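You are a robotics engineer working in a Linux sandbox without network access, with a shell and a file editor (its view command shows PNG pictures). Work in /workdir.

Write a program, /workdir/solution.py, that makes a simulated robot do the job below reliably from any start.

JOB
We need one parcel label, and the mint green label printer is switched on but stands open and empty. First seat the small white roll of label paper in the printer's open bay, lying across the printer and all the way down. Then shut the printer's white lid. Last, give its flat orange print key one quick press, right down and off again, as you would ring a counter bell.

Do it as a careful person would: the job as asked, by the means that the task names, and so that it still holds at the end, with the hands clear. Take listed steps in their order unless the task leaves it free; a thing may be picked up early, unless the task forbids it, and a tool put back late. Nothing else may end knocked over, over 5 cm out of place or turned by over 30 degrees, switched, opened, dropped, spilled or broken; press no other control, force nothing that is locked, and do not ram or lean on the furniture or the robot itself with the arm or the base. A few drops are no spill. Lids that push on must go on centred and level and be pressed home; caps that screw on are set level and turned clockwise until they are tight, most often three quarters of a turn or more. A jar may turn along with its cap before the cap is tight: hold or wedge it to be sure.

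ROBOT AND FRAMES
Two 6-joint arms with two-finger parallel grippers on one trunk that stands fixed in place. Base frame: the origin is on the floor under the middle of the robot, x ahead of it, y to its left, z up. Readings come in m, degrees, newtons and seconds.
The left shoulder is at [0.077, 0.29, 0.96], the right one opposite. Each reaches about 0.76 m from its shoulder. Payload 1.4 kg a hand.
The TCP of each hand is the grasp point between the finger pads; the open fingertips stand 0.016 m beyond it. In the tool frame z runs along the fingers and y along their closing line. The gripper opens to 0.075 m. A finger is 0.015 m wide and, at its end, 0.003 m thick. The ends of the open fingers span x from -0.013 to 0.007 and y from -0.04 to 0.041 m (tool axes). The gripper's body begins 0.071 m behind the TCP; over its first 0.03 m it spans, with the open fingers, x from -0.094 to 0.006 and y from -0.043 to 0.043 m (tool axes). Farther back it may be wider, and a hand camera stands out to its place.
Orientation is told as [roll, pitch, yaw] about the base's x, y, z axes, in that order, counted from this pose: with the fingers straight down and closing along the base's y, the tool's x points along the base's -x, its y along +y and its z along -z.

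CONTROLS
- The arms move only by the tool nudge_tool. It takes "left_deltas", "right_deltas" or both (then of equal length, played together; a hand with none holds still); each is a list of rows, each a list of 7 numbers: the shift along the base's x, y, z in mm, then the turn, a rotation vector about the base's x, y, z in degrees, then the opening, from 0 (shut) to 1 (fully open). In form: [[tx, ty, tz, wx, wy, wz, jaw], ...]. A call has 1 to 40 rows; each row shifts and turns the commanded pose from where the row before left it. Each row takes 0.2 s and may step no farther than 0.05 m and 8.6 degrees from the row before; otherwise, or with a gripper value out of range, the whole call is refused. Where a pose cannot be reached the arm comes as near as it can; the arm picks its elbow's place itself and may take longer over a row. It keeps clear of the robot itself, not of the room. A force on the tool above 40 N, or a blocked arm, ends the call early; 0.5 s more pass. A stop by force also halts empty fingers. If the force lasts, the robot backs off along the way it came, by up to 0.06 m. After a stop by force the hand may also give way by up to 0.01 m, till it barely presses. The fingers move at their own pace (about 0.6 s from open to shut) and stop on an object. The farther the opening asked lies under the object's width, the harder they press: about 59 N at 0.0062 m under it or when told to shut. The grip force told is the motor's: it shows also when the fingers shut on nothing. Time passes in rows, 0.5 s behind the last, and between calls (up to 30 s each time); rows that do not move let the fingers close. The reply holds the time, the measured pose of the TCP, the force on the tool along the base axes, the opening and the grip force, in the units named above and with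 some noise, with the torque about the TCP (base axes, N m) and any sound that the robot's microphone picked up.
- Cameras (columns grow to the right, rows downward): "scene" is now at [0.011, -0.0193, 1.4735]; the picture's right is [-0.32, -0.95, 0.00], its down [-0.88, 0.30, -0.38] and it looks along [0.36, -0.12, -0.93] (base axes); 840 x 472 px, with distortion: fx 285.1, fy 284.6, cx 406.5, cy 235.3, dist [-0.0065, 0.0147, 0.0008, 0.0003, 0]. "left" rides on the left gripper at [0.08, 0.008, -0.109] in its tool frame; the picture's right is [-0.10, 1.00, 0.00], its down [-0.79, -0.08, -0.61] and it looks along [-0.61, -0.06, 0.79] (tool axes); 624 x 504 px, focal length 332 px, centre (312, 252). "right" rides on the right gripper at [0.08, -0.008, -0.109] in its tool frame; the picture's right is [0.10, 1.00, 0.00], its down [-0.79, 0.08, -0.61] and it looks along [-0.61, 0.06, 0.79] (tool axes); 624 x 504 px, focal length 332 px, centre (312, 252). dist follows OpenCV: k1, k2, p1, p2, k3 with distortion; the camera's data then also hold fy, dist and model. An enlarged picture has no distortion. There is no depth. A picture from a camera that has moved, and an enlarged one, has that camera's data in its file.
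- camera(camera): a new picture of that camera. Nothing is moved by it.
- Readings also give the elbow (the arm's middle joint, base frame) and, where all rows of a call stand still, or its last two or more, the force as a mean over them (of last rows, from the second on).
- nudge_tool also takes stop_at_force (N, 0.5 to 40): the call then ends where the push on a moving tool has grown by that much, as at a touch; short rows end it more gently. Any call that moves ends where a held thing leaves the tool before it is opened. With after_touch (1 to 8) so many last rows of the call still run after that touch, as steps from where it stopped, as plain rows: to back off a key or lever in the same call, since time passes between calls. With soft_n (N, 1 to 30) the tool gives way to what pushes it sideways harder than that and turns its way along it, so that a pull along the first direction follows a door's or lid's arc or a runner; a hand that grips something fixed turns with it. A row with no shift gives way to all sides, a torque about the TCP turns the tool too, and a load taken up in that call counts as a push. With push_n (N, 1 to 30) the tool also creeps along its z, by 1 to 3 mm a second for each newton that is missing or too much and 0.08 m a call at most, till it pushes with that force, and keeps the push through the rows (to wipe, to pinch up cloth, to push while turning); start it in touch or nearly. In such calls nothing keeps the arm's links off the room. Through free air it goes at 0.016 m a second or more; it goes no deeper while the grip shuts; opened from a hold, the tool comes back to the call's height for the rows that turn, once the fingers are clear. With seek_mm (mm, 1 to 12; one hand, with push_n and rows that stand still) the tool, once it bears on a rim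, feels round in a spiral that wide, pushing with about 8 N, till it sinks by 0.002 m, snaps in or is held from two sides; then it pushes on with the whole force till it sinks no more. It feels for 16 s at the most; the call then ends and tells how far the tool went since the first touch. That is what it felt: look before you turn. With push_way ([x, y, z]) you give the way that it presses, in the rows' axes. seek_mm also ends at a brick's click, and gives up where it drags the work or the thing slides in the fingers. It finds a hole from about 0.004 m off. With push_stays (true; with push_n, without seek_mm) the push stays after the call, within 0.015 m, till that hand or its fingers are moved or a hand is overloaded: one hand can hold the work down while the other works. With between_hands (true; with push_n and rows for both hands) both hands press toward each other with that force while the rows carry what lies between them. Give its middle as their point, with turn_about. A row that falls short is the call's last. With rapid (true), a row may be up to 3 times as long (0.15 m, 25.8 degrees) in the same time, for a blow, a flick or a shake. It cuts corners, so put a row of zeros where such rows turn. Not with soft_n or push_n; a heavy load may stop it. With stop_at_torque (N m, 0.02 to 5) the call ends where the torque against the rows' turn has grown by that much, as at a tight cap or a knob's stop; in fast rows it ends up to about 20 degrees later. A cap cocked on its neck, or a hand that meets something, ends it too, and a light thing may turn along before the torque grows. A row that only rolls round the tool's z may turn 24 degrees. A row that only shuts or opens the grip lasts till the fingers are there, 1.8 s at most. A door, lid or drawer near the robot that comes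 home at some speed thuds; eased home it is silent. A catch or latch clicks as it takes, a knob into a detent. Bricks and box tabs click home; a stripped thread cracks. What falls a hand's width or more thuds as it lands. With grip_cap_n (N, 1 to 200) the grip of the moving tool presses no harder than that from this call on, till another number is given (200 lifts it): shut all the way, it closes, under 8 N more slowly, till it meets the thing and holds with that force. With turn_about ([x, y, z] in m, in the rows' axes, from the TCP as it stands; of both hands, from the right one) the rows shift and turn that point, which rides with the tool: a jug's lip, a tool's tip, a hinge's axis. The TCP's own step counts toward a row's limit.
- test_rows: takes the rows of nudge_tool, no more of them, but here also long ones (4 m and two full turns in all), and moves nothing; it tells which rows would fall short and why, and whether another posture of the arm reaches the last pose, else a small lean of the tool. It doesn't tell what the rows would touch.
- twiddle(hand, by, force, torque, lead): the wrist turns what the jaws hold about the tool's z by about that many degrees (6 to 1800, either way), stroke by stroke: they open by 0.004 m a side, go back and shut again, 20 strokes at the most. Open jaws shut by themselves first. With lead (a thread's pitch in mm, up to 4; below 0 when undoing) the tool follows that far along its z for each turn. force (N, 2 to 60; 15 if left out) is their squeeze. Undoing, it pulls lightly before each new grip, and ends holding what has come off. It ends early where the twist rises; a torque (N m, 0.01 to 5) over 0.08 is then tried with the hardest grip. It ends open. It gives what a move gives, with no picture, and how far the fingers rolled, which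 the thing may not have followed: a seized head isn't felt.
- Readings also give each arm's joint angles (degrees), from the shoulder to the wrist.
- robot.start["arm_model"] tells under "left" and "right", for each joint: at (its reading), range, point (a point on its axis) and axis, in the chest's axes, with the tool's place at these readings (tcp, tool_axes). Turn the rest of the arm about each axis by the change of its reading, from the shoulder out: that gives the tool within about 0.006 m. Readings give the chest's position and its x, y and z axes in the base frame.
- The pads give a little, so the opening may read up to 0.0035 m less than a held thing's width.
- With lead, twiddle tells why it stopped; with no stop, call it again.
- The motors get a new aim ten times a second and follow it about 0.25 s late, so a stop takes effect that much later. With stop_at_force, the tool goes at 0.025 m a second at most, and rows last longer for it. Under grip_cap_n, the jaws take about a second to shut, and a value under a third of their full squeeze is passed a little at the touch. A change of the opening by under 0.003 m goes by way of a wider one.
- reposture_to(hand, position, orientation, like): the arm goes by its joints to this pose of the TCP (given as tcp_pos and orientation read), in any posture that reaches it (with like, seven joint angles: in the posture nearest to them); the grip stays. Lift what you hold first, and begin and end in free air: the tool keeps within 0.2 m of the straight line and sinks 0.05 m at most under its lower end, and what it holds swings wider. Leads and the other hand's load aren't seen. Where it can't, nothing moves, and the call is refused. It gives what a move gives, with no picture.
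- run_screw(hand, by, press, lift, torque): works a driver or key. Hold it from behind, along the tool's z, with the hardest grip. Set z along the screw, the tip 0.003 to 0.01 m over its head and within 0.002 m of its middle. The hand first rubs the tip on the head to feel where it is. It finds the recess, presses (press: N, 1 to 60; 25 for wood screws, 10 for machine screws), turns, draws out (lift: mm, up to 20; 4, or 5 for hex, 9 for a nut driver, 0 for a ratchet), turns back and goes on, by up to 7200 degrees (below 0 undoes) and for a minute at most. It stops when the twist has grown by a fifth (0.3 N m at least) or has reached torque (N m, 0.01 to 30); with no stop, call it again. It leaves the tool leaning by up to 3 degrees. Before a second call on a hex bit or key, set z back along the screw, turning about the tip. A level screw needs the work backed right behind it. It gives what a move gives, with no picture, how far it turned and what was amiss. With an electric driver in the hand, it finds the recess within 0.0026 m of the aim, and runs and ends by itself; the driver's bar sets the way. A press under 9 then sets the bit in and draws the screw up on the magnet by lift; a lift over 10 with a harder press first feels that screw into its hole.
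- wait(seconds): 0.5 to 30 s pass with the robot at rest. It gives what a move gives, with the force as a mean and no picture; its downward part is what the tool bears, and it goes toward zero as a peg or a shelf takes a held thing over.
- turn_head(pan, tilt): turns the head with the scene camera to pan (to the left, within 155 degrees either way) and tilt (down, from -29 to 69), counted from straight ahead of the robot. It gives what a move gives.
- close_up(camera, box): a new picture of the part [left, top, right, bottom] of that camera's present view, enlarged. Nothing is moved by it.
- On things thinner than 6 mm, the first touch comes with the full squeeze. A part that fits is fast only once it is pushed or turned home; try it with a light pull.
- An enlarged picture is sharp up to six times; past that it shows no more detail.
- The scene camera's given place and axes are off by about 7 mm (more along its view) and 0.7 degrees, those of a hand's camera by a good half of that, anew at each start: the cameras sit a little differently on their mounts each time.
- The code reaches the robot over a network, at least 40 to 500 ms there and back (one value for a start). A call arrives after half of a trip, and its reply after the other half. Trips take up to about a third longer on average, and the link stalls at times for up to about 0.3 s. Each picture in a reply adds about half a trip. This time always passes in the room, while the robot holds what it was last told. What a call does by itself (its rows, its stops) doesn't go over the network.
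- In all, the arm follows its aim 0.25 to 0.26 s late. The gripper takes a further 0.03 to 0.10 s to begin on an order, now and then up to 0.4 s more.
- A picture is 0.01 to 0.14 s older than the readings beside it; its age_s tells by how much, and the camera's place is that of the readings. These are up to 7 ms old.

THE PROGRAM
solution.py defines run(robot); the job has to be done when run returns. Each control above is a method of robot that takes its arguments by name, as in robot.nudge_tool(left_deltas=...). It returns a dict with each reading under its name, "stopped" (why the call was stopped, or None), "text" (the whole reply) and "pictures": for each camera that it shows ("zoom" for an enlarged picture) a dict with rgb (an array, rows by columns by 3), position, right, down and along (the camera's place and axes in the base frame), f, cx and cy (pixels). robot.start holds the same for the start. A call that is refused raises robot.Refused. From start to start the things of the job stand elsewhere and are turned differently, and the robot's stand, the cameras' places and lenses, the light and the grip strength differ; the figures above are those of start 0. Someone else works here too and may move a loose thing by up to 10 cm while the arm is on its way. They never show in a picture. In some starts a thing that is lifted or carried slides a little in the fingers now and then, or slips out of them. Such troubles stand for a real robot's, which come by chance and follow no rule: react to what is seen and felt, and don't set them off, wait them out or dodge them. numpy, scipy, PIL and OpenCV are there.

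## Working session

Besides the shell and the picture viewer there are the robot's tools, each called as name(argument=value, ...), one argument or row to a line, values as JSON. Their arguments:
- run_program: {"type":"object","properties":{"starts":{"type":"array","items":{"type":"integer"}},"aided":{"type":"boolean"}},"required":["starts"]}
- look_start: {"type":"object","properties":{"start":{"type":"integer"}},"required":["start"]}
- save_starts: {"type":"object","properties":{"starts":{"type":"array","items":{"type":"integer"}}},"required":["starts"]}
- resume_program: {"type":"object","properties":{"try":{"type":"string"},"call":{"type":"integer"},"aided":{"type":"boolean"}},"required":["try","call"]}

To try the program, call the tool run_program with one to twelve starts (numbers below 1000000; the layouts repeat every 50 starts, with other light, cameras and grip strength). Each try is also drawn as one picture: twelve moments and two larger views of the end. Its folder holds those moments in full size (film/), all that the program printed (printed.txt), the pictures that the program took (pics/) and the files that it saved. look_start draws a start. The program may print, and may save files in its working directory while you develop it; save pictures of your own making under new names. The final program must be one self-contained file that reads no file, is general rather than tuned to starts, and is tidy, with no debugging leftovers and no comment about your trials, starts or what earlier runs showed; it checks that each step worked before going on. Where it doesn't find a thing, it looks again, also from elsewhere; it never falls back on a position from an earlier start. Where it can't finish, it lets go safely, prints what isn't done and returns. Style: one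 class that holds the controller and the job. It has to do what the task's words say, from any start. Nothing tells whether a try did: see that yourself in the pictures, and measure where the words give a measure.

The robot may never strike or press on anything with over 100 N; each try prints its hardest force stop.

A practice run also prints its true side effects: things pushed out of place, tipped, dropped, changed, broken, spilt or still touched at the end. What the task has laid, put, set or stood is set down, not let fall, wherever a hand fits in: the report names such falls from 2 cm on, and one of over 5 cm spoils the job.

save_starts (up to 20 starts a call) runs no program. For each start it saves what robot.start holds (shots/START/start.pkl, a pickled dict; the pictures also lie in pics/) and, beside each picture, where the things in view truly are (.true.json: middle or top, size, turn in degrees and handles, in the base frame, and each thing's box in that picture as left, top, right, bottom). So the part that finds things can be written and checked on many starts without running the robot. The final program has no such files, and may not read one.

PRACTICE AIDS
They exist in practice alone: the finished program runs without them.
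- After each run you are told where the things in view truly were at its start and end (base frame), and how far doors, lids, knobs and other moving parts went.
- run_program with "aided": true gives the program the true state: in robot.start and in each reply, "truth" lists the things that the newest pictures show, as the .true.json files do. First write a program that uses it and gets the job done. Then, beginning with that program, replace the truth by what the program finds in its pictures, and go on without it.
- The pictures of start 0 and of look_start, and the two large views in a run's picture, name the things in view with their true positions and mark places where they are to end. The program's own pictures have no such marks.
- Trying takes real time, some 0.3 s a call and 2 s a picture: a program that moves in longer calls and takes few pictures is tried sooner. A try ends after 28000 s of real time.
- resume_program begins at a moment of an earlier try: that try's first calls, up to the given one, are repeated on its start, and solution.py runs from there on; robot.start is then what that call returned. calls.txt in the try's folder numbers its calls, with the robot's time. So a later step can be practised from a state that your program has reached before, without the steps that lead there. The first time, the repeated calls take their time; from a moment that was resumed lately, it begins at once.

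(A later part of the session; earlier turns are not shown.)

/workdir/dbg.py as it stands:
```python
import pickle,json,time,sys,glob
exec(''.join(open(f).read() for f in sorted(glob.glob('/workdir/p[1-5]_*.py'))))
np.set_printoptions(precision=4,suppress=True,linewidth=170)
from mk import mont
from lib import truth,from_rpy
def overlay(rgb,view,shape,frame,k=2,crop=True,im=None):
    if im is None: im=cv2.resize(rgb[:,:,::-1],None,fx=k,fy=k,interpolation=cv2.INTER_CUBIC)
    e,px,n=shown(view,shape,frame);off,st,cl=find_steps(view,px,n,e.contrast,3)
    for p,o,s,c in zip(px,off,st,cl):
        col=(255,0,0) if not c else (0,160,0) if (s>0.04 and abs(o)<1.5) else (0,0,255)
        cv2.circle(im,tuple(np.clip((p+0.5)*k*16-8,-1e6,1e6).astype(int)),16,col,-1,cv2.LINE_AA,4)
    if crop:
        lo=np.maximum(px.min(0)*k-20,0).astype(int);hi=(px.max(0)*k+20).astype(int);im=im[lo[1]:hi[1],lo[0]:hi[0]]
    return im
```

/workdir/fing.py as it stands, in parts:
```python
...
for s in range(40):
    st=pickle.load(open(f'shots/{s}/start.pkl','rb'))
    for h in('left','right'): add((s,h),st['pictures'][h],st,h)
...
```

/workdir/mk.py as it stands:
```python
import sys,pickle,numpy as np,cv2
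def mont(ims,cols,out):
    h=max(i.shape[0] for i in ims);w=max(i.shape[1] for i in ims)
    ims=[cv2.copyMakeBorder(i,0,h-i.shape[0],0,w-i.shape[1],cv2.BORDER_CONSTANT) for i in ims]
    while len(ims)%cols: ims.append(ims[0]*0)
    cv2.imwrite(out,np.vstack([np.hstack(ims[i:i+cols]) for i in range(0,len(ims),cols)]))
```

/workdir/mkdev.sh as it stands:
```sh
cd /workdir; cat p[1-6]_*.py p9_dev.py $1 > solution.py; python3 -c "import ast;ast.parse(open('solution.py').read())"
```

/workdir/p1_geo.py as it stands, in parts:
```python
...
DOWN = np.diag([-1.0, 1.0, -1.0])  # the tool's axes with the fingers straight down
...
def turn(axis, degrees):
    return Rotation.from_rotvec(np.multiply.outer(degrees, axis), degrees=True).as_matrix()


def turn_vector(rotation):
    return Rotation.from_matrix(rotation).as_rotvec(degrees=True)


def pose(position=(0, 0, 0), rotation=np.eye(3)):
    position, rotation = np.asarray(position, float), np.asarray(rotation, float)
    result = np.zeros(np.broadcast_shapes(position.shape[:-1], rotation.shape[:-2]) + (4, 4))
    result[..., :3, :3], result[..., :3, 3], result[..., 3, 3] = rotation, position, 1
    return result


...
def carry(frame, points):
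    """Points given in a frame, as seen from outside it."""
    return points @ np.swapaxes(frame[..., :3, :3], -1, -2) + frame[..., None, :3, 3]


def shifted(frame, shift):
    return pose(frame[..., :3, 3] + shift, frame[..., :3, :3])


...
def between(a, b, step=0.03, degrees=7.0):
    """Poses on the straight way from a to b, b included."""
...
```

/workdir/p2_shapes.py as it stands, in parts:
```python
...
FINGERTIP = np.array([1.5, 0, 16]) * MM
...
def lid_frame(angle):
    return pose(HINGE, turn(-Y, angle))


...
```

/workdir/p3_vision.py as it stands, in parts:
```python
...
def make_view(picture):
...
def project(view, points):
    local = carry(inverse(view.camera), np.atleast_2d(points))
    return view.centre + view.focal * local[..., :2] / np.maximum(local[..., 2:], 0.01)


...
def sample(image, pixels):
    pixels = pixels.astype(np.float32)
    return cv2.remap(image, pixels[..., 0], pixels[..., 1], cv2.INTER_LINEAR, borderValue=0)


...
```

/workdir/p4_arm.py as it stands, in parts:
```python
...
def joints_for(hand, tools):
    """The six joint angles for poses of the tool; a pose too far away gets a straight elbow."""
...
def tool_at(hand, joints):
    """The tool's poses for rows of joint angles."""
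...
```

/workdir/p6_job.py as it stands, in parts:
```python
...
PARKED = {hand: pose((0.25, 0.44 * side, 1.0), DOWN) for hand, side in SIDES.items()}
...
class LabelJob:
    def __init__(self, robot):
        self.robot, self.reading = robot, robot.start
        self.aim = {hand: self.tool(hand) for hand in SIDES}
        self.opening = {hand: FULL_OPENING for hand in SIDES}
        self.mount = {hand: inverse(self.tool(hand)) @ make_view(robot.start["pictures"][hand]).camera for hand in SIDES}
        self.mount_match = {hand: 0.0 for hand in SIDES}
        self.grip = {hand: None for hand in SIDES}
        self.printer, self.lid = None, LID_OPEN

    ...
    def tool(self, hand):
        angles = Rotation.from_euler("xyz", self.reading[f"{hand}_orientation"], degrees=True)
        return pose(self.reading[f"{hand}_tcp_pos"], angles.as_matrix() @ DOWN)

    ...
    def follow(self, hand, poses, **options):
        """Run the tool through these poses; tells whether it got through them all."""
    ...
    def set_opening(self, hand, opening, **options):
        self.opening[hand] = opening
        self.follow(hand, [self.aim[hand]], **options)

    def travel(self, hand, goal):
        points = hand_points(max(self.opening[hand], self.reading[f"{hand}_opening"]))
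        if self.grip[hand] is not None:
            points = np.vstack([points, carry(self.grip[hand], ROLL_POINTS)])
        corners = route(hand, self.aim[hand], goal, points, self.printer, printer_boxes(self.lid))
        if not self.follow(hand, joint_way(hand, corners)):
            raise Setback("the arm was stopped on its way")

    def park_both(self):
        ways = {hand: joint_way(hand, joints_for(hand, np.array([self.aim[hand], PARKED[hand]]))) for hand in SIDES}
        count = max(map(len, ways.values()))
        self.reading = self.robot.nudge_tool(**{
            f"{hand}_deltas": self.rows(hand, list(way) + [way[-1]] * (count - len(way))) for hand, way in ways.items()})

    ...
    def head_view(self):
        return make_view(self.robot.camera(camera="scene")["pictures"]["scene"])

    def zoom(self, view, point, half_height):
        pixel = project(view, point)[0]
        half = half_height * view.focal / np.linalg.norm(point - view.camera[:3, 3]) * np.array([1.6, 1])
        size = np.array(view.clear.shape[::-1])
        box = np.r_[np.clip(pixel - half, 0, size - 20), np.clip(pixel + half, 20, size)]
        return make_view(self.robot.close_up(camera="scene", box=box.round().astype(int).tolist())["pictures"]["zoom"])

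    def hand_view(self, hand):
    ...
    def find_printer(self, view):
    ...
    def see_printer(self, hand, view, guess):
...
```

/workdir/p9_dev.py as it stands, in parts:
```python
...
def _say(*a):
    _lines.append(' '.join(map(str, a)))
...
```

run_program(
  starts=[10,3,21],
  aided=true,
)

```text
start 10: the program ran to its end; ended at 82 s after 89 calls; force stops 0; side effects: none; picture: runs/012_start10/film.png
truly, at the start (base frame, m): thermal label roll middle [0.454, -0.162, 0.766], turned 30.0 degrees; printer roll bay top [0.397, -0.005, 0.762], turned 65.0 degrees; printer roll lid middle [0.349, 0.017, 0.846], turned to 105.0 degrees (shut 0.0, open 105.0); print key middle [0.479, -0.013, 0.813], slid to -0.0 (shut 0.0, open 0.002); printer power switch middle [0.448, -0.043, 0.813], slid to 0.012 (shut 0.0, open 0.012); label printer middle [0.45, -0.03, 0.779], turned 65.0 degrees
truly, at the end (base frame, m): thermal label roll middle [0.454, -0.162, 0.766], turned 30.0 degrees; printer roll bay top [0.397, -0.005, 0.762], turned 65.0 degrees; printer roll lid middle [0.349, 0.017, 0.846], turned to 105.0 degrees (shut 0.0, open 105.0); print key middle [0.479, -0.013, 0.813], slid to -0.0 (shut 0.0, open 0.002)
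truly, parts that move: printer roll lid turns from 0 (shut) to 105 (open) degrees: 105 at the start, 105 to 105 on the way, 105 at the end; print key slides from 0 (shut) to 2 (open) mm: -0 at the start, -0 to -0 on the way, -0 at the end; printer power switch slides from 0 (shut) to 12 (open) mm: 12 at the start, 12 to 12 on the way, 12 at the end

start 3: the program ran to its end; ended at 89 s after 89 calls; force stops 0; side effects: none; picture: runs/012_start3/film.png
truly, at the start (base frame, m): thermal label roll middle [0.598, -0.131, 0.766], turned 145.0 degrees; printer roll bay top [0.53, 0.095, 0.762], turned 26.0 degrees; printer roll lid middle [0.507, 0.143, 0.846], turned to 105.0 degrees (shut 0.0, open 105.0); print key middle [0.589, 0.037, 0.813], slid to -0.0 (shut 0.0, open 0.002); printer power switch middle [0.546, 0.034, 0.813], slid to 0.012 (shut 0.0, open 0.012); label printer middle [0.556, 0.042, 0.779], turned 26.0 degrees
truly, at the end (base frame, m): thermal label roll middle [0.598, -0.131, 0.766], turned 145.0 degrees; printer roll bay top [0.53, 0.095, 0.762], turned 26.0 degrees; printer roll lid middle [0.507, 0.143, 0.846], turned to 105.0 degrees (shut 0.0, open 105.0); print key middle [0.589, 0.037, 0.813], slid to -0.0 (shut 0.0, open 0.002)
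truly, parts that move: printer roll lid turns from 0 (shut) to 105 (open) degrees: 105 at the start, 105 to 105 on the way, 105 at the end; print key slides from 0 (shut) to 2 (open) mm: -0 at the start, -0 to -0 on the way, -0 at the end; printer power switch slides from 0 (shut) to 12 (open) mm: 12 at the start, 12 to 12 on the way, 12 at the end

start 21: the program ran to its end; ended at 103 s after 89 calls; force stops 0; side effects: none; picture: runs/012_start21/film.png
truly, at the start (base frame, m): thermal label roll middle [0.33, -0.219, 0.766], turned 28.0 degrees; printer roll bay top [0.468, -0.02, 0.762], turned 73.0 degrees; printer roll lid middle [0.418, -0.004, 0.846], turned to 105.0 degrees (shut 0.0, open 105.0); print key middle [0.55, -0.016, 0.813], slid to -0.0 (shut 0.0, open 0.002); printer power switch middle [0.524, -0.049, 0.813], slid to 0.012 (shut 0.0, open 0.012); label printer middle [0.524, -0.037, 0.779], turned 73.0 degrees; index card middle [0.64, 0.29, 0.751], turned -87.0 degrees
truly, at the end (base frame, m): thermal label roll middle [0.33, -0.219, 0.766], turned 28.0 degrees; printer roll bay top [0.468, -0.02, 0.762], turned 73.0 degrees; printer roll lid middle [0.418, -0.004, 0.846], turned to 105.0 degrees (shut 0.0, open 105.0); print key middle [0.55, -0.016, 0.813], slid to -0.0 (shut 0.0, open 0.002)
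truly, parts that move: printer roll lid turns from 0 (shut) to 105 (open) degrees: 105 at the start, 105 to 105 on the way, 105 at the end; print key slides from 0 (shut) to 2 (open) mm: -0 at the start, -0 to -0 on the way, -0 at the end; printer power switch slides from 0 (shut) to 12 (open) mm: 12 at the start, 12 to 12 on the way, 12 at the end
```

```bash
cd /workdir; cat > fr.py <<'EOF'
from dbg import *
np.set_printoptions(precision=2,suppress=True,linewidth=170)
def load(run):
    L=[l for l in pickle.load(open(run+'/log.pkl','rb')) if l['kind']=='move']
    C=np.array([joints_for(l['hand'],l['poses'][-1]) for l in L]);Q=np.array([joints_for(l['hand'],l['tool']) for l in L])
    key=[k for k in L[0]['reading'] if 'joint' in k]
    J=np.array([np.delete(l['reading'][[k for k in key if l['hand'] in k][0]],2) for l in L])
    return L,C,Q,J
if __name__=='__main__':
    L,C,Q,J=load('runs/012_start10')
    for i in range(0,22): print(C[i]-C[i-1],'|',Q[i]-Q[i-1],'|',C[i]-Q[i])
    print((J-Q).mean(0),(J-Q).std(0))
    # plot lead vs. cumulative
    ims=[]
    for s in (10,3,21):
        L,C,Q,J=load(f'runs/012_start{s}')
        for j in range(6):
            im=np.full((200,300,3),255,np.uint8);cv2.line(im,(0,100),(300,100),(200,200,200));cv2.line(im,(150,0),(150,200),(200,200,200))
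            for y in(-1,1): cv2.line(im,(0,100+60*y),(300,100+60*y),(220,220,220))
            for i in range(1,len(L)):
                if len(L[i]['poses'])>1: continue
                col=(255,0,0) if i<29 else (0,150,0) if i<58 else (0,0,255)
                cv2.circle(im,(int(150+50*(Q[i,j]-Q[i-1,j])),int(100-60*(C[i,j]-Q[i,j]))),2,col,-1)
            ims.append(im)
    mont(ims,6,'v/fr.png')
EOF
python3 fr.py
```

```text
[ 39.27  12.43   3.65 -30.93   2.16  38.99] | [ 38.51  11.62   3.01 -29.94   1.2   38.23] | [ 0.42  0.55  0.51 -0.79  0.5   0.51]
[ 0.4  0.4 -0.4  0.6  0.6  0.6] | [0.35 0.5  0.07 0.02 0.69 0.65] | [ 0.47  0.44  0.04 -0.21  0.41  0.46]
[ 0.4  0.4 -0.4  0.6  0.6  0.6] | [0.41 0.25 0.08 0.34 0.43 0.52] | [ 0.45  0.59 -0.45  0.05  0.58  0.53]
[ 0.4  0.4 -0.4  0.6  0.6  0.6] | [ 0.53  0.39 -0.21  0.24  0.67  0.92] | [ 0.32  0.6  -0.64  0.41  0.51  0.21]
[ 0.4  0.4 -0.4  0.6  0.6  0.6] | [ 0.38  0.54 -0.64  0.95  0.75  0.41] | [ 0.34  0.46 -0.4   0.06  0.36  0.4 ]
[ 0.4  0.4 -0.4  0.6  0.6  0.6] | [ 0.42  0.17 -0.1   0.26  0.51  0.72] | [ 0.32  0.69 -0.7   0.4   0.45  0.29]
[ 0.4  0.4 -0.4  0.6  0.6  0.6] | [ 0.52  0.31 -0.28  0.45  0.76  0.63] | [ 0.21  0.78 -0.82  0.55  0.29  0.26]
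[ 0.4  0.4 -0.4  0.6  0.6  0.6] | [ 0.23  0.59 -0.55  0.77  0.34  0.46] | [ 0.37  0.59 -0.67  0.38  0.56  0.39]
[-0.4 -0.4  0.4 -0.6 -0.6 -0.6] | [-0.04  0.01 -0.02 -0.   -0.01 -0.03] | [ 0.01  0.18 -0.26 -0.22 -0.04 -0.17]
[-0.4 -0.4  0.4 -0.6 -0.6 -0.6] | [-0.25 -0.12  0.15 -1.07 -0.5  -0.49] | [-0.14 -0.1  -0.01  0.25 -0.14 -0.28]
[-0.4 -0.4  0.4 -0.6 -0.6 -0.6] | [-0.2  -0.08  0.54 -0.46 -0.42 -0.49] | [-0.34 -0.42 -0.15  0.11 -0.32 -0.39]
[-0.4 -0.4  0.4 -0.6 -0.6 -0.6] | [-0.46 -0.18  0.22 -0.35 -0.5  -0.66] | [-0.28 -0.63  0.04 -0.13 -0.43 -0.33]
[-0.4 -0.4  0.4 -0.6 -0.6 -0.6] | [-0.52 -0.33  0.21 -0.51 -0.62 -0.54] | [-0.16 -0.7   0.23 -0.22 -0.41 -0.39]
[-0.4 -0.4  0.4 -0.6 -0.6 -0.6] | [-0.26 -0.39  0.21 -0.35 -0.68 -0.67] | [-0.3  -0.71  0.42 -0.47 -0.33 -0.32]
[-0.4 -0.4  0.4 -0.6 -0.6 -0.6] | [-0.39 -0.67  0.69 -0.91 -0.52 -0.61] | [-0.3  -0.44  0.13 -0.16 -0.42 -0.31]
[-0.58  0.72  0.05 -0.35 -0.94 -0.31] | [-0.56  0.03  0.05 -0.19 -0.83 -0.16] | [-0.32  0.26  0.13 -0.32 -0.52 -0.46]
[ 0.18 -0.55  1.54  1.31 -2.97 -2.17] | [-0.02 -0.01  1.65  0.54 -3.09 -1.98] | [-0.12 -0.28  0.02  0.45 -0.4  -0.65]
[-0.09 -0.56 -0.22 -0.03  3.71 -0.59] | [ 0.04 -0.27  0.01  0.09  3.07 -0.75] | [-0.25 -0.57 -0.21  0.34  0.24 -0.48]
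[-0.31  2.57  0.37  0.52 -0.56 -1.06] | [-0.05  1.48  0.05  0.46 -0.07 -0.9 ] | [-0.5   0.52  0.11  0.4  -0.25 -0.64]
[ 0.44 -0.52 -1.99 -1.25  0.14  0.1 ] | [ 0.01  0.2  -1.76 -0.46 -0.1  -0.32] | [-0.08 -0.2  -0.13 -0.4  -0.01 -0.22]
[-0.01 -0.38  0.12 -0.67  0.9   2.28] | [ 0.05 -0.12  0.05 -0.85  0.7   1.78] | [-0.13 -0.47 -0.06 -0.22  0.18  0.27]
[ 0.49 -1.36  0.92 -0.46  0.97 -0.76] | [ 0.45 -1.21  0.76 -0.65  1.01 -0.07] | [-0.09 -0.62  0.1  -0.02  0.14 -0.42]
[ 0.   -0.01  0.01 -0.01  0.   -0.  ] [0.03 0.09 0.16 0.1  0.04 0.05]
```

View /workdir/v/fr.png

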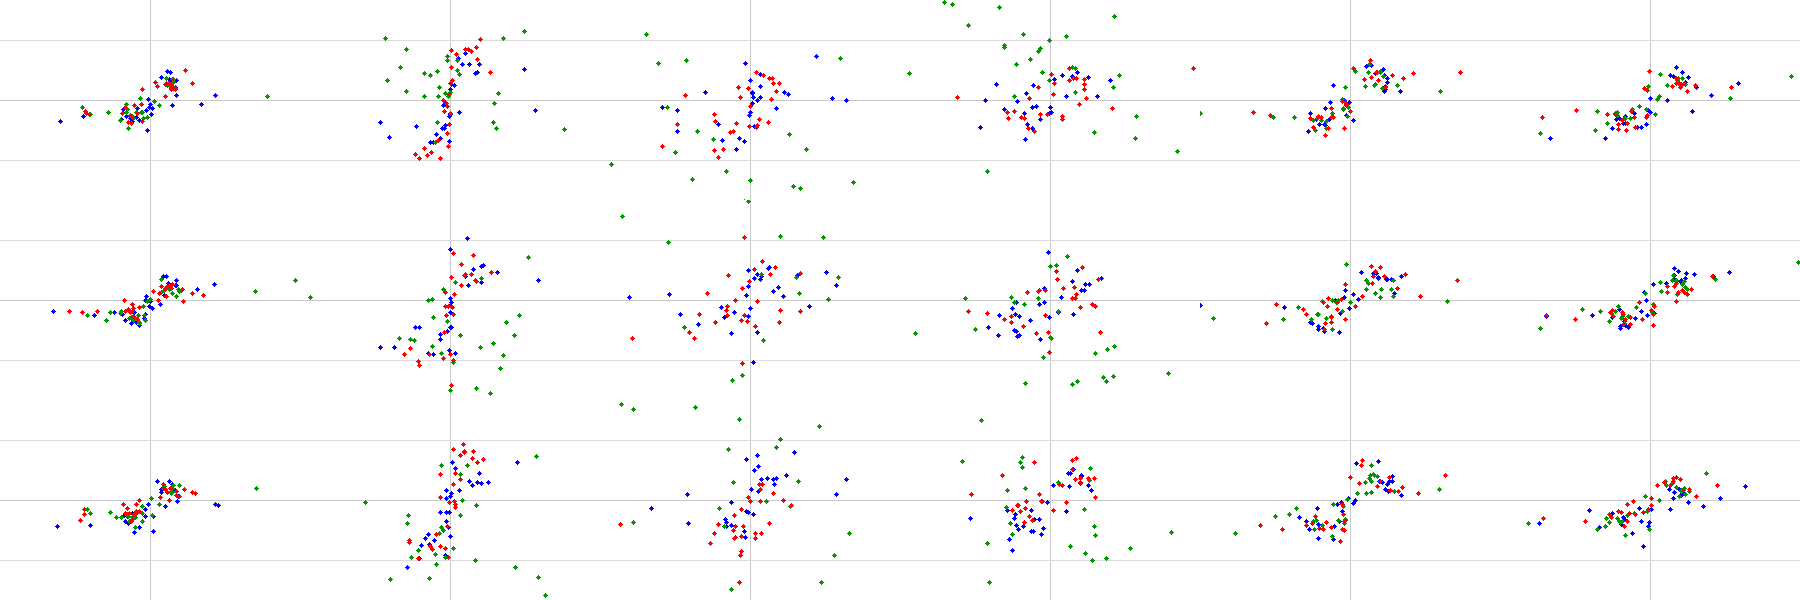

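```bash
cd /workdir; cat > fr2.py <<'EOF'
from fr import *
from scipy.optimize import least_squares
L,C,Q,J=load('runs/012_start10')
for i in range(1,16): print(J[i]-J[i-1],'|',C[i]-J[i], '|', L[i]['reading']['right_ft_force'])
for s in (10,3,21):
    L,C,Q,J=load(f'runs/012_start{s}')
    for seg in (range(1,29),range(30,58),range(59,87)):
        seg=[i for i in seg if len(L[i]['poses'])==1]
        out=[]
        for j in range(6):
            c=C[seg,j];q=J[seg,j];q0=J[np.array(seg)-1,j]
            f=lambda p: np.clip(q0,c-p[1]-p[0],c-p[1]+p[0])-q
            r=least_squares(f,[0.3,0]);out.append('w%.2f o%5.2f r%.2f'%(*r.x,r.fun.std()))
        print(s,' | '.join(out))
EOF
python3 fr2.py
```

```text
[0.4 0.4 0.2 0.  0.7 0.7] | [ 0.48  0.54 -0.11 -0.18  0.46  0.5 ] | [-3.5, -1.6, -0.9]
[0.4 0.3 0.  0.4 0.5 0.6] | [ 0.48  0.64 -0.51  0.02  0.56  0.5 ] | [-3.0, -1.1, -0.5]
[ 0.6  0.4 -0.2  0.1  0.7  0.9] | [ 0.28  0.64 -0.71  0.52  0.46  0.2 ] | [-3.6, -2.4, -0.2]
[ 0.4  0.6 -0.7  1.   0.8  0.4] | [ 0.28  0.44 -0.41  0.12  0.26  0.4 ] | [-5.9, -1.8, -2.2]
[ 0.4  0.1 -0.1  0.3  0.5  0.7] | [ 0.28  0.74 -0.71  0.42  0.36  0.3 ] | [-6.6, -2.1, -3.1]
[ 0.5  0.3 -0.2  0.4  0.7  0.6] | [ 0.18  0.84 -0.91  0.62  0.26  0.3 ] | [-7.7, -1.7, -2.2]
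[ 0.2  0.6 -0.6  0.9  0.3  0.5] | [ 0.38  0.64 -0.71  0.32  0.56  0.4 ] | [-3.0, -1.4, -2.1]
[ 0.   0.   0.  -0.1  0.   0. ] | [-0.02  0.24 -0.31 -0.18 -0.04 -0.2 ] | [-3.0, -2.2, -0.4]
[-0.3  0.   0.  -0.9 -0.5 -0.5] | [-0.12 -0.16  0.09  0.12 -0.14 -0.3 ] | [2.6, 1.9, 0.3]
[-0.2 -0.1  0.6 -0.5 -0.4 -0.5] | [-0.32 -0.46 -0.11  0.02 -0.34 -0.4 ] | [3.2, 1.6, 0.1]
[-0.4 -0.3  0.4 -0.6 -0.5 -0.7] | [-0.32 -0.56 -0.11  0.02 -0.44 -0.3 ] | [3.4, 1.7, -0.2]
[-0.6 -0.2  0.  -0.4 -0.7 -0.5] | [-0.12 -0.76  0.29 -0.18 -0.34 -0.4 ] | [3.7, 2.2, 0.3]
[-0.2 -0.4  0.3 -0.4 -0.6 -0.7] | [-0.32 -0.76  0.39 -0.38 -0.34 -0.3 ] | [4.0, 1.7, 0.5]
[-0.5 -0.7  0.6 -0.9 -0.6 -0.7] | [-0.22 -0.46  0.19 -0.08 -0.34 -0.2 ] | [4.5, 1.8, 0.4]
[-0.5  0.1  0.  -0.1 -0.8 -0.1] | [-0.3   0.16  0.24 -0.33 -0.48 -0.41] | [1.3, 1.7, 0.6]
10 w0.26 o-0.04 r0.14 | w0.56 o-0.01 r0.19 | w0.34 o-0.12 r0.26 | w0.28 o 0.08 r0.19 | w0.32 o 0.01 r0.14 | w0.33 o-0.08 r0.16
10 w0.22 o-0.01 r0.10 | w0.13 o 0.29 r0.45 | w-0.00 o-0.91 r1.27 | w-0.46 o 0.04 r0.72 | w0.33 o 0.01 r0.12 | w0.27 o-0.01 r0.12
10 w0.25 o-0.01 r0.11 | w0.82 o-0.02 r0.10 | w0.40 o-0.16 r0.24 | w0.26 o 0.02 r0.19 | w0.38 o 0.04 r0.11 | w0.29 o-0.03 r0.11
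3 w0.27 o-0.01 r0.09 | w0.62 o-0.11 r0.17 | w0.32 o-0.00 r0.23 | w0.35 o-0.06 r0.20 | w0.37 o-0.00 r0.13 | w0.39 o 0.01 r0.10
3 w0.23 o-0.05 r0.08 | w0.25 o-0.58 r0.61 | w0.30 o 0.72 r1.64 | w0.25 o-0.57 r0.92 | w0.21 o-0.00 r0.15 | w0.27 o 0.01 r0.11
3 w0.16 o-0.03 r0.08 | w0.72 o-0.25 r0.15 | w0.34 o-0.01 r0.29 | w0.25 o-0.08 r0.22 | w0.29 o 0.08 r0.16 | w0.25 o-0.07 r0.09
21 w0.24 o-0.13 r0.11 | w0.60 o-0.20 r0.15 | w0.37 o 0.09 r0.20 | w0.37 o-0.07 r0.16 | w0.35 o-0.04 r0.15 | w0.23 o-0.15 r0.13
21 w0.21 o-0.04 r0.09 | w0.33 o-0.78 r0.73 | w0.92 o 1.03 r1.40 | w0.25 o-0.38 r0.81 | w0.33 o-0.03 r0.14 | w0.26 o-0.10 r0.09
21 w0.16 o-0.02 r0.08 | w0.83 o-0.03 r0.09 | w0.42 o-0.30 r0.22 | w0.22 o 0.13 r0.22 | w0.38 o-0.07 r0.14 | w0.24 o 0.01 r0.10
```

```bash
cd /workdir; cat > e6.py <<'EOF'

def _steer(self, hand, target, step=0.015, learn=0.6, **o):
    PLAY = np.array([0.23, 0.7, 0.37, 0.28, 0.34, 0.28])
    way = joints_for(hand, np.concatenate([[self.tool(hand)], between(self.tool(hand), target, step)]))
    lead = PLAY * np.clip(np.diff(way, axis=0) / 0.15, -1, 1)
    if self.follow(hand, tool_at(hand, way[1:] + lead), **o):
        here, aim = self.tool(hand), self.aim[hand]
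        _say('     miss', (here[:3, 3] - target[:3, 3]) * 1e3)
        self.aim[hand] = pose(aim[:3, 3] + learn * np.clip(here[:3, 3] - target[:3, 3], -0.004, 0.004), turn(turn_vector(here[:3, :3] @ target[:3, :3].T), learn) @ aim[:3, :3])
LabelJob.steer = _steer
def _truth(self, what='lid'):
    r = self.robot.camera(camera='scene')
    return [{k: v for k, v in t.items() if k not in ('size', 'box', 'pivot', 'axis')} for t in (r['truth']['things'] if isinstance(r['truth'], dict) else r['truth']) if what in t['name']]
def _run(self):
    self.park_both()
    self.reading = self.robot.turn_head(pan=0, tilt=55)
    self.printer = P = self.find_printer(self.head_view())
    hand = 'right'
    R = P[:3, :3] @ turn(Z, 90) @ DOWN
    def tip(p): return pose(carry(P, np.array([p]))[0], R) @ pose(-FINGERTIP)
    self.travel(hand, tip((0, 0, 0.13)))
    P = self.see_printer(hand, self.hand_view(hand), P)
    self.set_opening(hand, 0)
    self.travel(hand, tip((-0.09, -0.03, 0.16)))
    self.steer(hand, tip((-0.09, -0.03, 0.115)))
    for a in (110, 100, 90, 80, 70, 60, 45, 30, 15, 5, 0, -4, -10):
        self.steer(hand, tip(carry(lid_frame(a), np.array([[0.062, -0.03, 0.002]]))[0]), learn=0)
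        _say(a, _truth(self))
    self.steer(hand, tip((0.02, -0.03, 0.1)))
    _say(_truth(self))
    P = self.see_printer(hand, self.hand_view(hand), P) if 0 else P
    self.lid = 0
    for z in (0.11, 0.08):
        self.steer(hand, tip((0.077, 0.028, z)))
        P = self.see_printer(hand, self.hand_view(hand), P)
    self.steer(hand, tip((0.077, 0.028, 0.075)))
    self.steer(hand, tip((0.077, 0.028, 0.075)))
    P = self.see_printer(hand, self.hand_view(hand), P)
    top = self.aim[hand]
    self.follow(hand, [shifted(top, -0.022 * Z), shifted(top, -0.022 * Z), shifted(top, 0.01 * Z)])
    _say(self.reading['text'])
    self.hand_view(hand)
    self.reading = self.robot.wait(seconds=2)
    _say(self.reading['text'][-300:])
    self.hand_view(hand)
    self.travel(hand, PARKED[hand])
    self.zoom(self.head_view(), self.printer[:3, 3] + 0.06 * P[:3, 0], 0.12)
    _say(_truth(self, ''))
LabelJob.run = _run
EOF
sh mkdev.sh e6.py
```

```text
(no output)
```

run_program(
  starts=[10],
  aided=true,
)

```text
start 10: the program ran to its end; ended at 57 s after 53 calls; force stops 0; side effects: none; picture: runs/013_start10/film.png
truly, at the start (base frame, m): thermal label roll middle [0.454, -0.162, 0.766], turned 30.0 degrees; printer roll bay top [0.397, -0.005, 0.762], turned 65.0 degrees; printer roll lid middle [0.349, 0.017, 0.846], turned to 105.0 degrees (shut 0.0, open 105.0); print key middle [0.479, -0.013, 0.813], slid to -0.0 (shut 0.0, open 0.002); printer power switch middle [0.448, -0.043, 0.813], slid to 0.012 (shut 0.0, open 0.012); label printer middle [0.45, -0.03, 0.779], turned 65.0 degrees
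truly, at the end (base frame, m): thermal label roll middle [0.454, -0.162, 0.766], turned 30.0 degrees; printer roll bay top [0.397, -0.005, 0.762], turned 65.0 degrees; printer roll lid middle [0.396, -0.005, 0.802], turned to -0.0 degrees (shut 0.0, open 105.0); print key middle [0.479, -0.013, 0.814], slid to -0.0 (shut 0.0, open 0.002)
truly, parts that move: printer roll lid turns from 0 (shut) to 105 (open) degrees: 105 at the start, 0 to 105 on the way, -0 at the end; print key slides from 0 (shut) to 2 (open) mm: -0 at the start, -0 to -0 on the way, -0 at the end; printer power switch slides from 0 (shut) to 12 (open) mm: 12 at the start, 12 to 12 on the way, 12 at the end
```

```bash
cd /workdir; grep -v '   fit' runs/013*/dev.txt | cut -c1-330 | head -70; python3 lv.py 013
```

```text
  head printer [391.1  -9.6 753.7] yaw -25.9 tilt [0. 0.]
  t20.7 r n18 d [ 141.8  431.7 -100.3] err [-2.2 -1.3  5.7] [ 0.4 -0.3  0.1] F [4.3, 3.3, 1.7] op 0.075 0.0   
view 0 right mount 0.98
  printer [395.   -2.  750.3] yaw -26.0 tilt [-1.   0.6]
    tip in printer [ -3.9  -8.9 139.2]
  t22.3 r n1 d [0. 0. 0.] err [-1.9 -2.4  5.7] [ 0.3 -0.1  0. ] F [-5.4, -6.1, -2.0] op 0.0001 38.2   
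  t24.4 r n6 d [-88.4  17.2  27.8] err [ 0.6 -1.6 -3.1] [-0.3  0.5  0.1] F [5.4, 8.7, 1.6] op 0.0001 37.9   
  t25.6 r n3 d [ -2.3   0.1 -51.1] err [2.9 1.5 6.2] [ 0.6 -0.3  0.2] F [-0.6, -0.7, 0.9] op 0.0001 38.5   
     miss [1.1 0.8 0.1]
  t26.7 r n2 d [24.3 -9.5 -1.3] err [-4.9 -0.9  3.5] [ 0.   0.1 -0.2] F [-3.5, -3.3, -0.3] op 0.0001 38.0   
     miss [-2.4 -0.7  0. ]
110 [{'name': 'printer roll lid', 'centre': [0.356, 0.014, 0.847], 'handles': [[0.342, 0.021, 0.878]], 'moves': 'turns', 'now': 94.3, 'shut_open': [0.0, 105.0]}]
  t27.6 r n1 d [ 8.7 -7.   3.4] err [-5.1 -0.   1.5] [ 0.5  0.  -0.4] F [-4.0, -5.0, -1.1] op 0.0001 38.4   
     miss [-3.2 -2.2 -1.5]
100 [{'name': 'printer roll lid', 'centre': [0.362, 0.011, 0.846], 'handles': [[0.352, 0.016, 0.88]], 'moves': 'turns', 'now': 86.3, 'shut_open': [0.0, 105.0]}]
  t28.6 r n1 d [ 9.1 -4.3  1. ] err [-4.3  1.3  1.9] [ 0.4 -0.2 -0.3] F [-5.2, -4.2, -1.6] op 0.0001 38.4   
     miss [-3.  -0.4 -1.2]
90 [{'name': 'printer roll lid', 'centre': [0.366, 0.009, 0.845], 'handles': [[0.36, 0.012, 0.88]], 'moves': 'turns', 'now': 79.2, 'shut_open': [0.0, 105.0]}]
  t29.6 r n1 d [ 9.6 -4.8 -0.8] err [-3.3  1.   1.1] [ 0.5 -0.2 -0.2] F [-4.6, -3.7, -0.4] op 0.0001 38.6   
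     miss [-2.1 -0.7 -2. ]
80 [{'name': 'printer roll lid', 'centre': [0.372, 0.006, 0.843], 'handles': [[0.371, 0.007, 0.878]], 'moves': 'turns', 'now': 70.1, 'shut_open': [0.0, 105.0]}]
  t30.7 r n1 d [ 9.5 -4.7 -2.7] err [-4.8  0.3  0.4] [ 0.2 -0.1 -0.2] F [-8.9, -6.8, -1.0] op 0.0001 38.9   
     miss [-3.5 -1.6 -2.8]
70 [{'name': 'printer roll lid', 'centre': [0.377, 0.004, 0.841], 'handles': [[0.38, 0.003, 0.875]], 'moves': 'turns', 'now': 62.0, 'shut_open': [0.0, 105.0]}]
  t31.7 r n1 d [ 8.4 -3.9 -4.5] err [-5.3 -0.4  0.9] [ 0. -0. -0.] F [-7.0, -5.8, -1.3] op 0.0001 38.7   
     miss [-4.5 -2.  -2.4]
60 [{'name': 'printer roll lid', 'centre': [0.381, 0.002, 0.837], 'handles': [[0.389, -0.001, 0.871]], 'moves': 'turns', 'now': 54.3, 'shut_open': [0.0, 105.0]}]
  t32.9 r n2 d [ 13.7  -4.5 -10.1] err [-5.  -1.2  2.3] [-0.2  0.2 -0.1] F [-6.7, -4.4, -0.5] op 0.0001 38.5   
     miss [-2.1 -1.7 -1.4]
45 [{'name': 'printer roll lid', 'centre': [0.388, -0.001, 0.831], 'handles': [[0.402, -0.008, 0.862]], 'moves': 'turns', 'now': 41.2, 'shut_open': [0.0, 105.0]}]
  t34.2 r n2 d [  8.5  -3.8 -12.8] err [-4.1 -0.8  4.2] [ 0.1 -0.  -0.2] F [-7.5, -6.0, -0.3] op 0.0001 38.4   
     miss [-1.9 -0.8  0.3]
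30 [{'name': 'printer roll lid', 'centre': [0.392, -0.003, 0.823], 'handles': [[0.411, -0.012, 0.851]], 'moves': 'turns', 'now': 30.0, 'shut_open': [0.0, 105.0]}]
  t35.4 r n2 d [  6.3  -3.9 -15. ] err [-2.4  0.6  2.7] [ 0.2 -0.1 -0. ] F [1.3, 2.5, 0.8] op 0.0001 39.4   
     miss [ 0.2 -0.6 -1.3]
15 [{'name': 'printer roll lid', 'centre': [0.395, -0.004, 0.812], 'handles': [[0.421, -0.017, 0.833]], 'moves': 'turns', 'now': 14.1, 'shut_open': [0.0, 105.0]}]
  t36.4 r n1 d [ -2.   -1.8 -13.2] err [0.5 1.2 5.3] [ 0.3 -0.7 -0.2] F [0.8, 0.8, 1.8] op 0.0001 38.7   ['heard: click']
     miss [-0.7 -1.  -1.3]
5 [{'name': 'printer roll lid', 'centre': [0.396, -0.005, 0.802], 'handles': [[0.425, -0.019, 0.815]], 'moves': 'turns', 'now': 0.0, 'shut_open': [0.0, 105.0]}]
  t37.4 r n1 d [ 2.4  2.8 -3. ] err [-0.6  0.6  3.6] [ 0.6 -0.2 -0.2] F [-2.2, -3.2, 1.7] op 0.0001 39.3   
     miss [ 0.3  1.1 -0.6]
0 [{'name': 'printer roll lid', 'centre': [0.396, -0.005, 0.802], 'handles': [[0.425, -0.019, 0.815]], 'moves': 'turns', 'now': -0.0, 'shut_open': [0.0, 105.0]}]
  t38.4 r n1 d [-1.3 -2.2 -5.6] err [0.4 3.3 8.9] [ 0.8 -0.6  0.3] F [0.5, 0.6, 3.8] op 0.0001 38.0   
     miss [0.  1.6 3.4]
-4 [{'name': 'printer roll lid', 'centre': [0.396, -0.005, 0.802], 'handles': [[0.425, -0.019, 0.815]], 'moves': 'turns', 'now': -0.0, 'shut_open': [0.0, 105.0]}]
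  t39.4 r n1 d [-1.8 -0.4 -7.4] err [ 2.1  3.5 15.7] [ 0.9 -0.8  0.3] F [-4.6, -2.6, 5.4] op 0.0001 39.2   
     miss [0.6 1.  9.3]
-10 [{'name': 'printer roll lid', 'centre': [0.396, -0.005, 0.802], 'handles': [[0.425, -0.019, 0.815]], 'moves': 'turns', 'now': -0.0, 'shut_open': [0.0, 105.0]}]
  t41.0 r n4 d [ 6.7  0.2 67.8] err [-3.6 -0.1 -8.4] [-0.6  0.8 -0.1] F [-1.1, -0.5, -2.4] op 0.0001 38.4   
     miss [-1.3 -0.2 -1.8]
[{'name': 'printer roll lid', 'centre': [0.396, -0.005, 0.802], 'handles': [[0.425, -0.019, 0.815]], 'moves': 'turns', 'now': -0.0, 'shut_open': [0.0, 105.0]}]
  t43.0 r n6 d [ 51.1   6.4 -11. ] err [-2.4  0.5  4. ] [ 0.3 -0.5  0.2] F [-0.9, -0.7, 0.4] op 0.0001 38.8   
     miss [-26.6 -20.4 -11.2]
view 1 right mount 0.98
  printer [396.6  -3.4 751.2] yaw -26.4 tilt [-0.7  0.9]
    tip in printer [60.8 -0.7 97.6]
  t44.6 r n3 d [  7.5   6.2 -22.8] err [-1.   1.6 14.8] [ 0.6 -0.9  0.1] F [-2.3, -0.8, 0.8] op 0.0001 38.2   ['right hand out of reach, approached as far as the arm can: row 3 (row 3: joint 4 at its end (1 is at the shoulder); short by 0.008 m and 0.0 degrees)']
view 2 right mount 0.98
  printer [396.4  -3.2 751.2] yaw -26.4 tilt [-0.8  0.9]
    tip in printer [64.6  6.4 83.2]
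  t46.0 r n2 d [  2.   -1.1 -19.4] err [-0.4 -0.4  0.9] [ 0.1 -0.  -0. ] F [-4.7, -4.0, 0.7] op 0.0001 38.4   
     miss [-19.2 -15.6 -10.5]
  t47.2 r n2 d [ 2.3  4.3 14.1] err [-0.5 -2.  -5.8] [-0.3  0.6  0. ] F [-2.3, -1.6, 0.4] op 0.0001 37.9   
     miss [-19.4 -15.3  -5.5]
view 3 right mount 0.98
  printer [395.7  -3.6 751.3] yaw -26.4 tilt [-0.9  0.7]
    tip in printer [66.8  6.  69.7]
  t48.8 r n3 d [ 0.  0. 10.] err [ 3.8 -0.2  3.1] [ 0.1 -0.8  0. ] F [-3.8, -2.2, 1.8] op 0.0001 38.7   ['heard: click, click']
time_s: 48.8
left_tcp_pos: [0.2504, 0.4417, 1.0021]
```

View /workdir/v/lv.png

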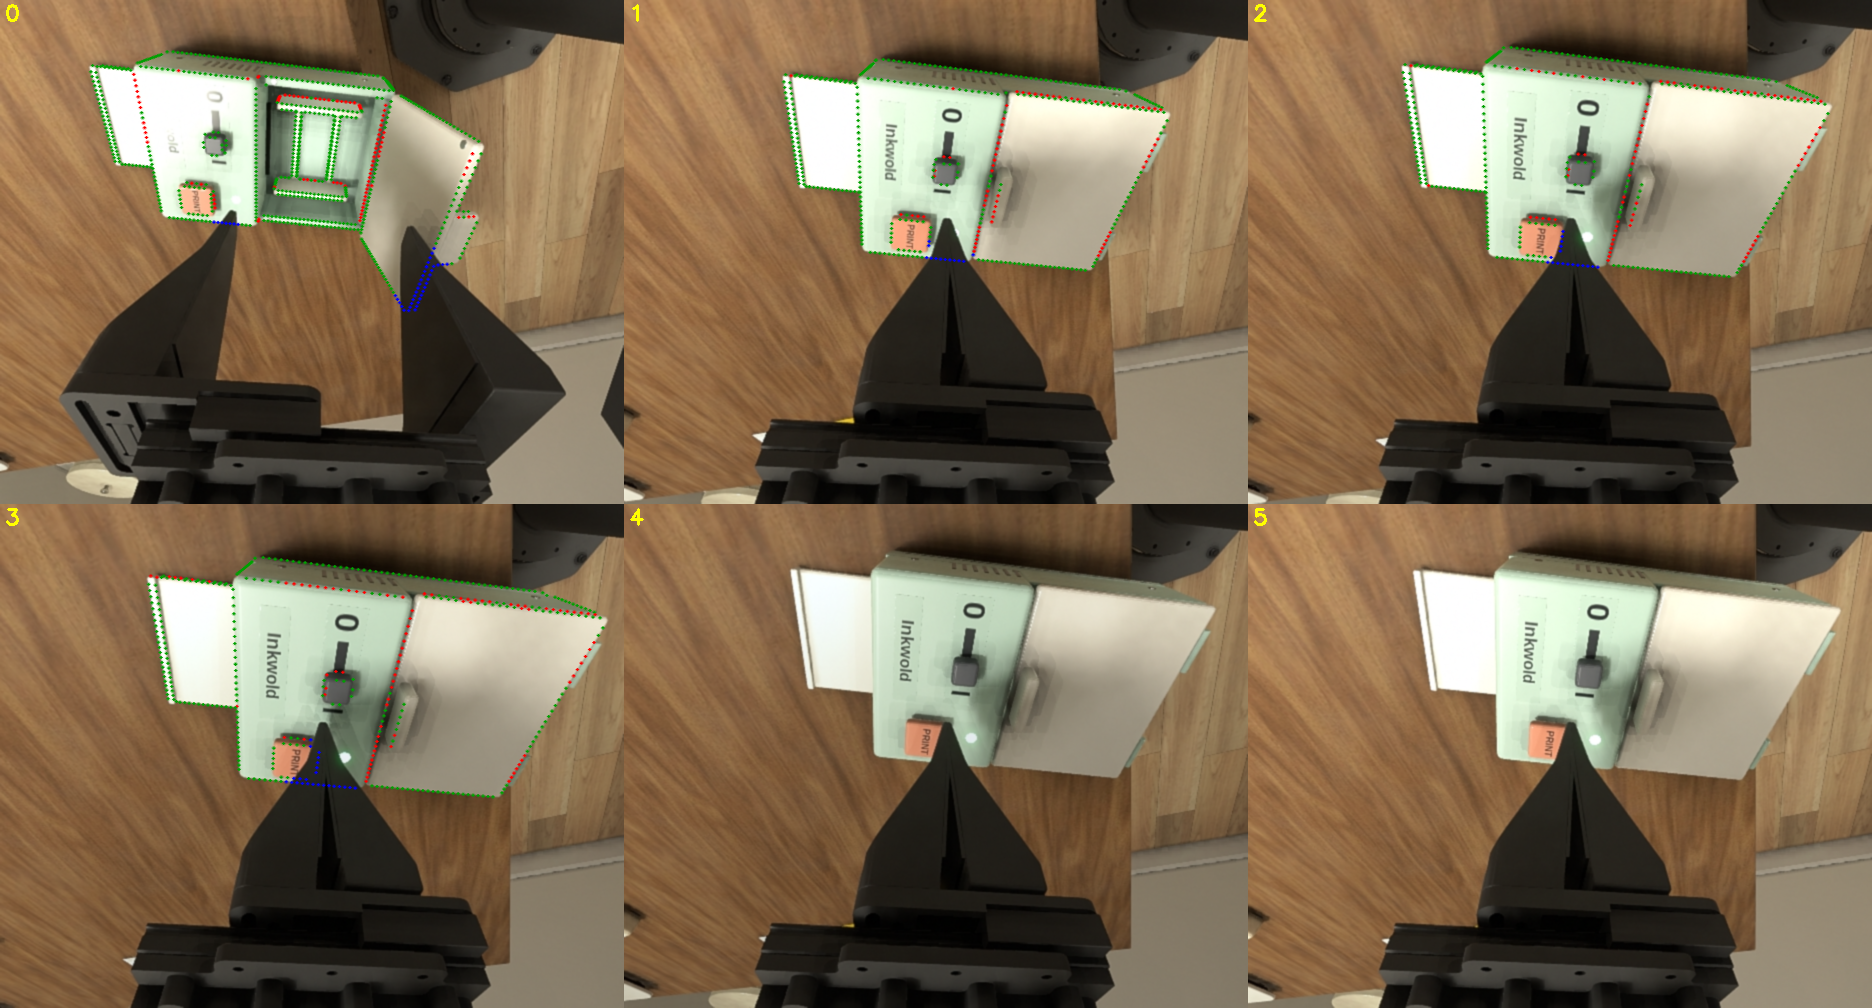

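```bash
cd /workdir; ls runs/013*/pics | head -8; cat > desk.py <<'EOF'
from dbg import *
ims=[]
for s in (0,9,13,22,26,33):
    st=pickle.load(open(f'shots/{s}/start.pkl','rb'));v=make_view(st['pictures']['scene'])
    xs=np.arange(1.05,0.1,-0.0025);ys=np.arange(0.7,-0.7,-0.0025)
    G=np.stack(np.meshgrid(xs,ys,indexing='ij')+(np.full((len(xs),len(ys)),0.75),),-1)
    px=project(v,G.reshape(-1,3)).reshape(len(xs),len(ys),2)
    im=sample(v.rgb,px)[:,:,::-1].astype(np.uint8).copy()
    for x in (0.3,0.5,0.7):
        for y in(-0.3,0,0.3): cv2.drawMarker(im,(int((0.7-y)/0.0025),int((1.05-x)/0.0025)),(0,255,255),0,6)
    cv2.putText(im,str(s),(5,20),0,0.7,(0,255,255),2);ims.append(im)
mont(ims,3,'v/desk.png')
EOF
python3 desk.py
```

```text
000_left.json
000_left.png
000_right.json
000_right.png
000_scene.json
000_scene.png
003_scene.json
003_scene.png
```

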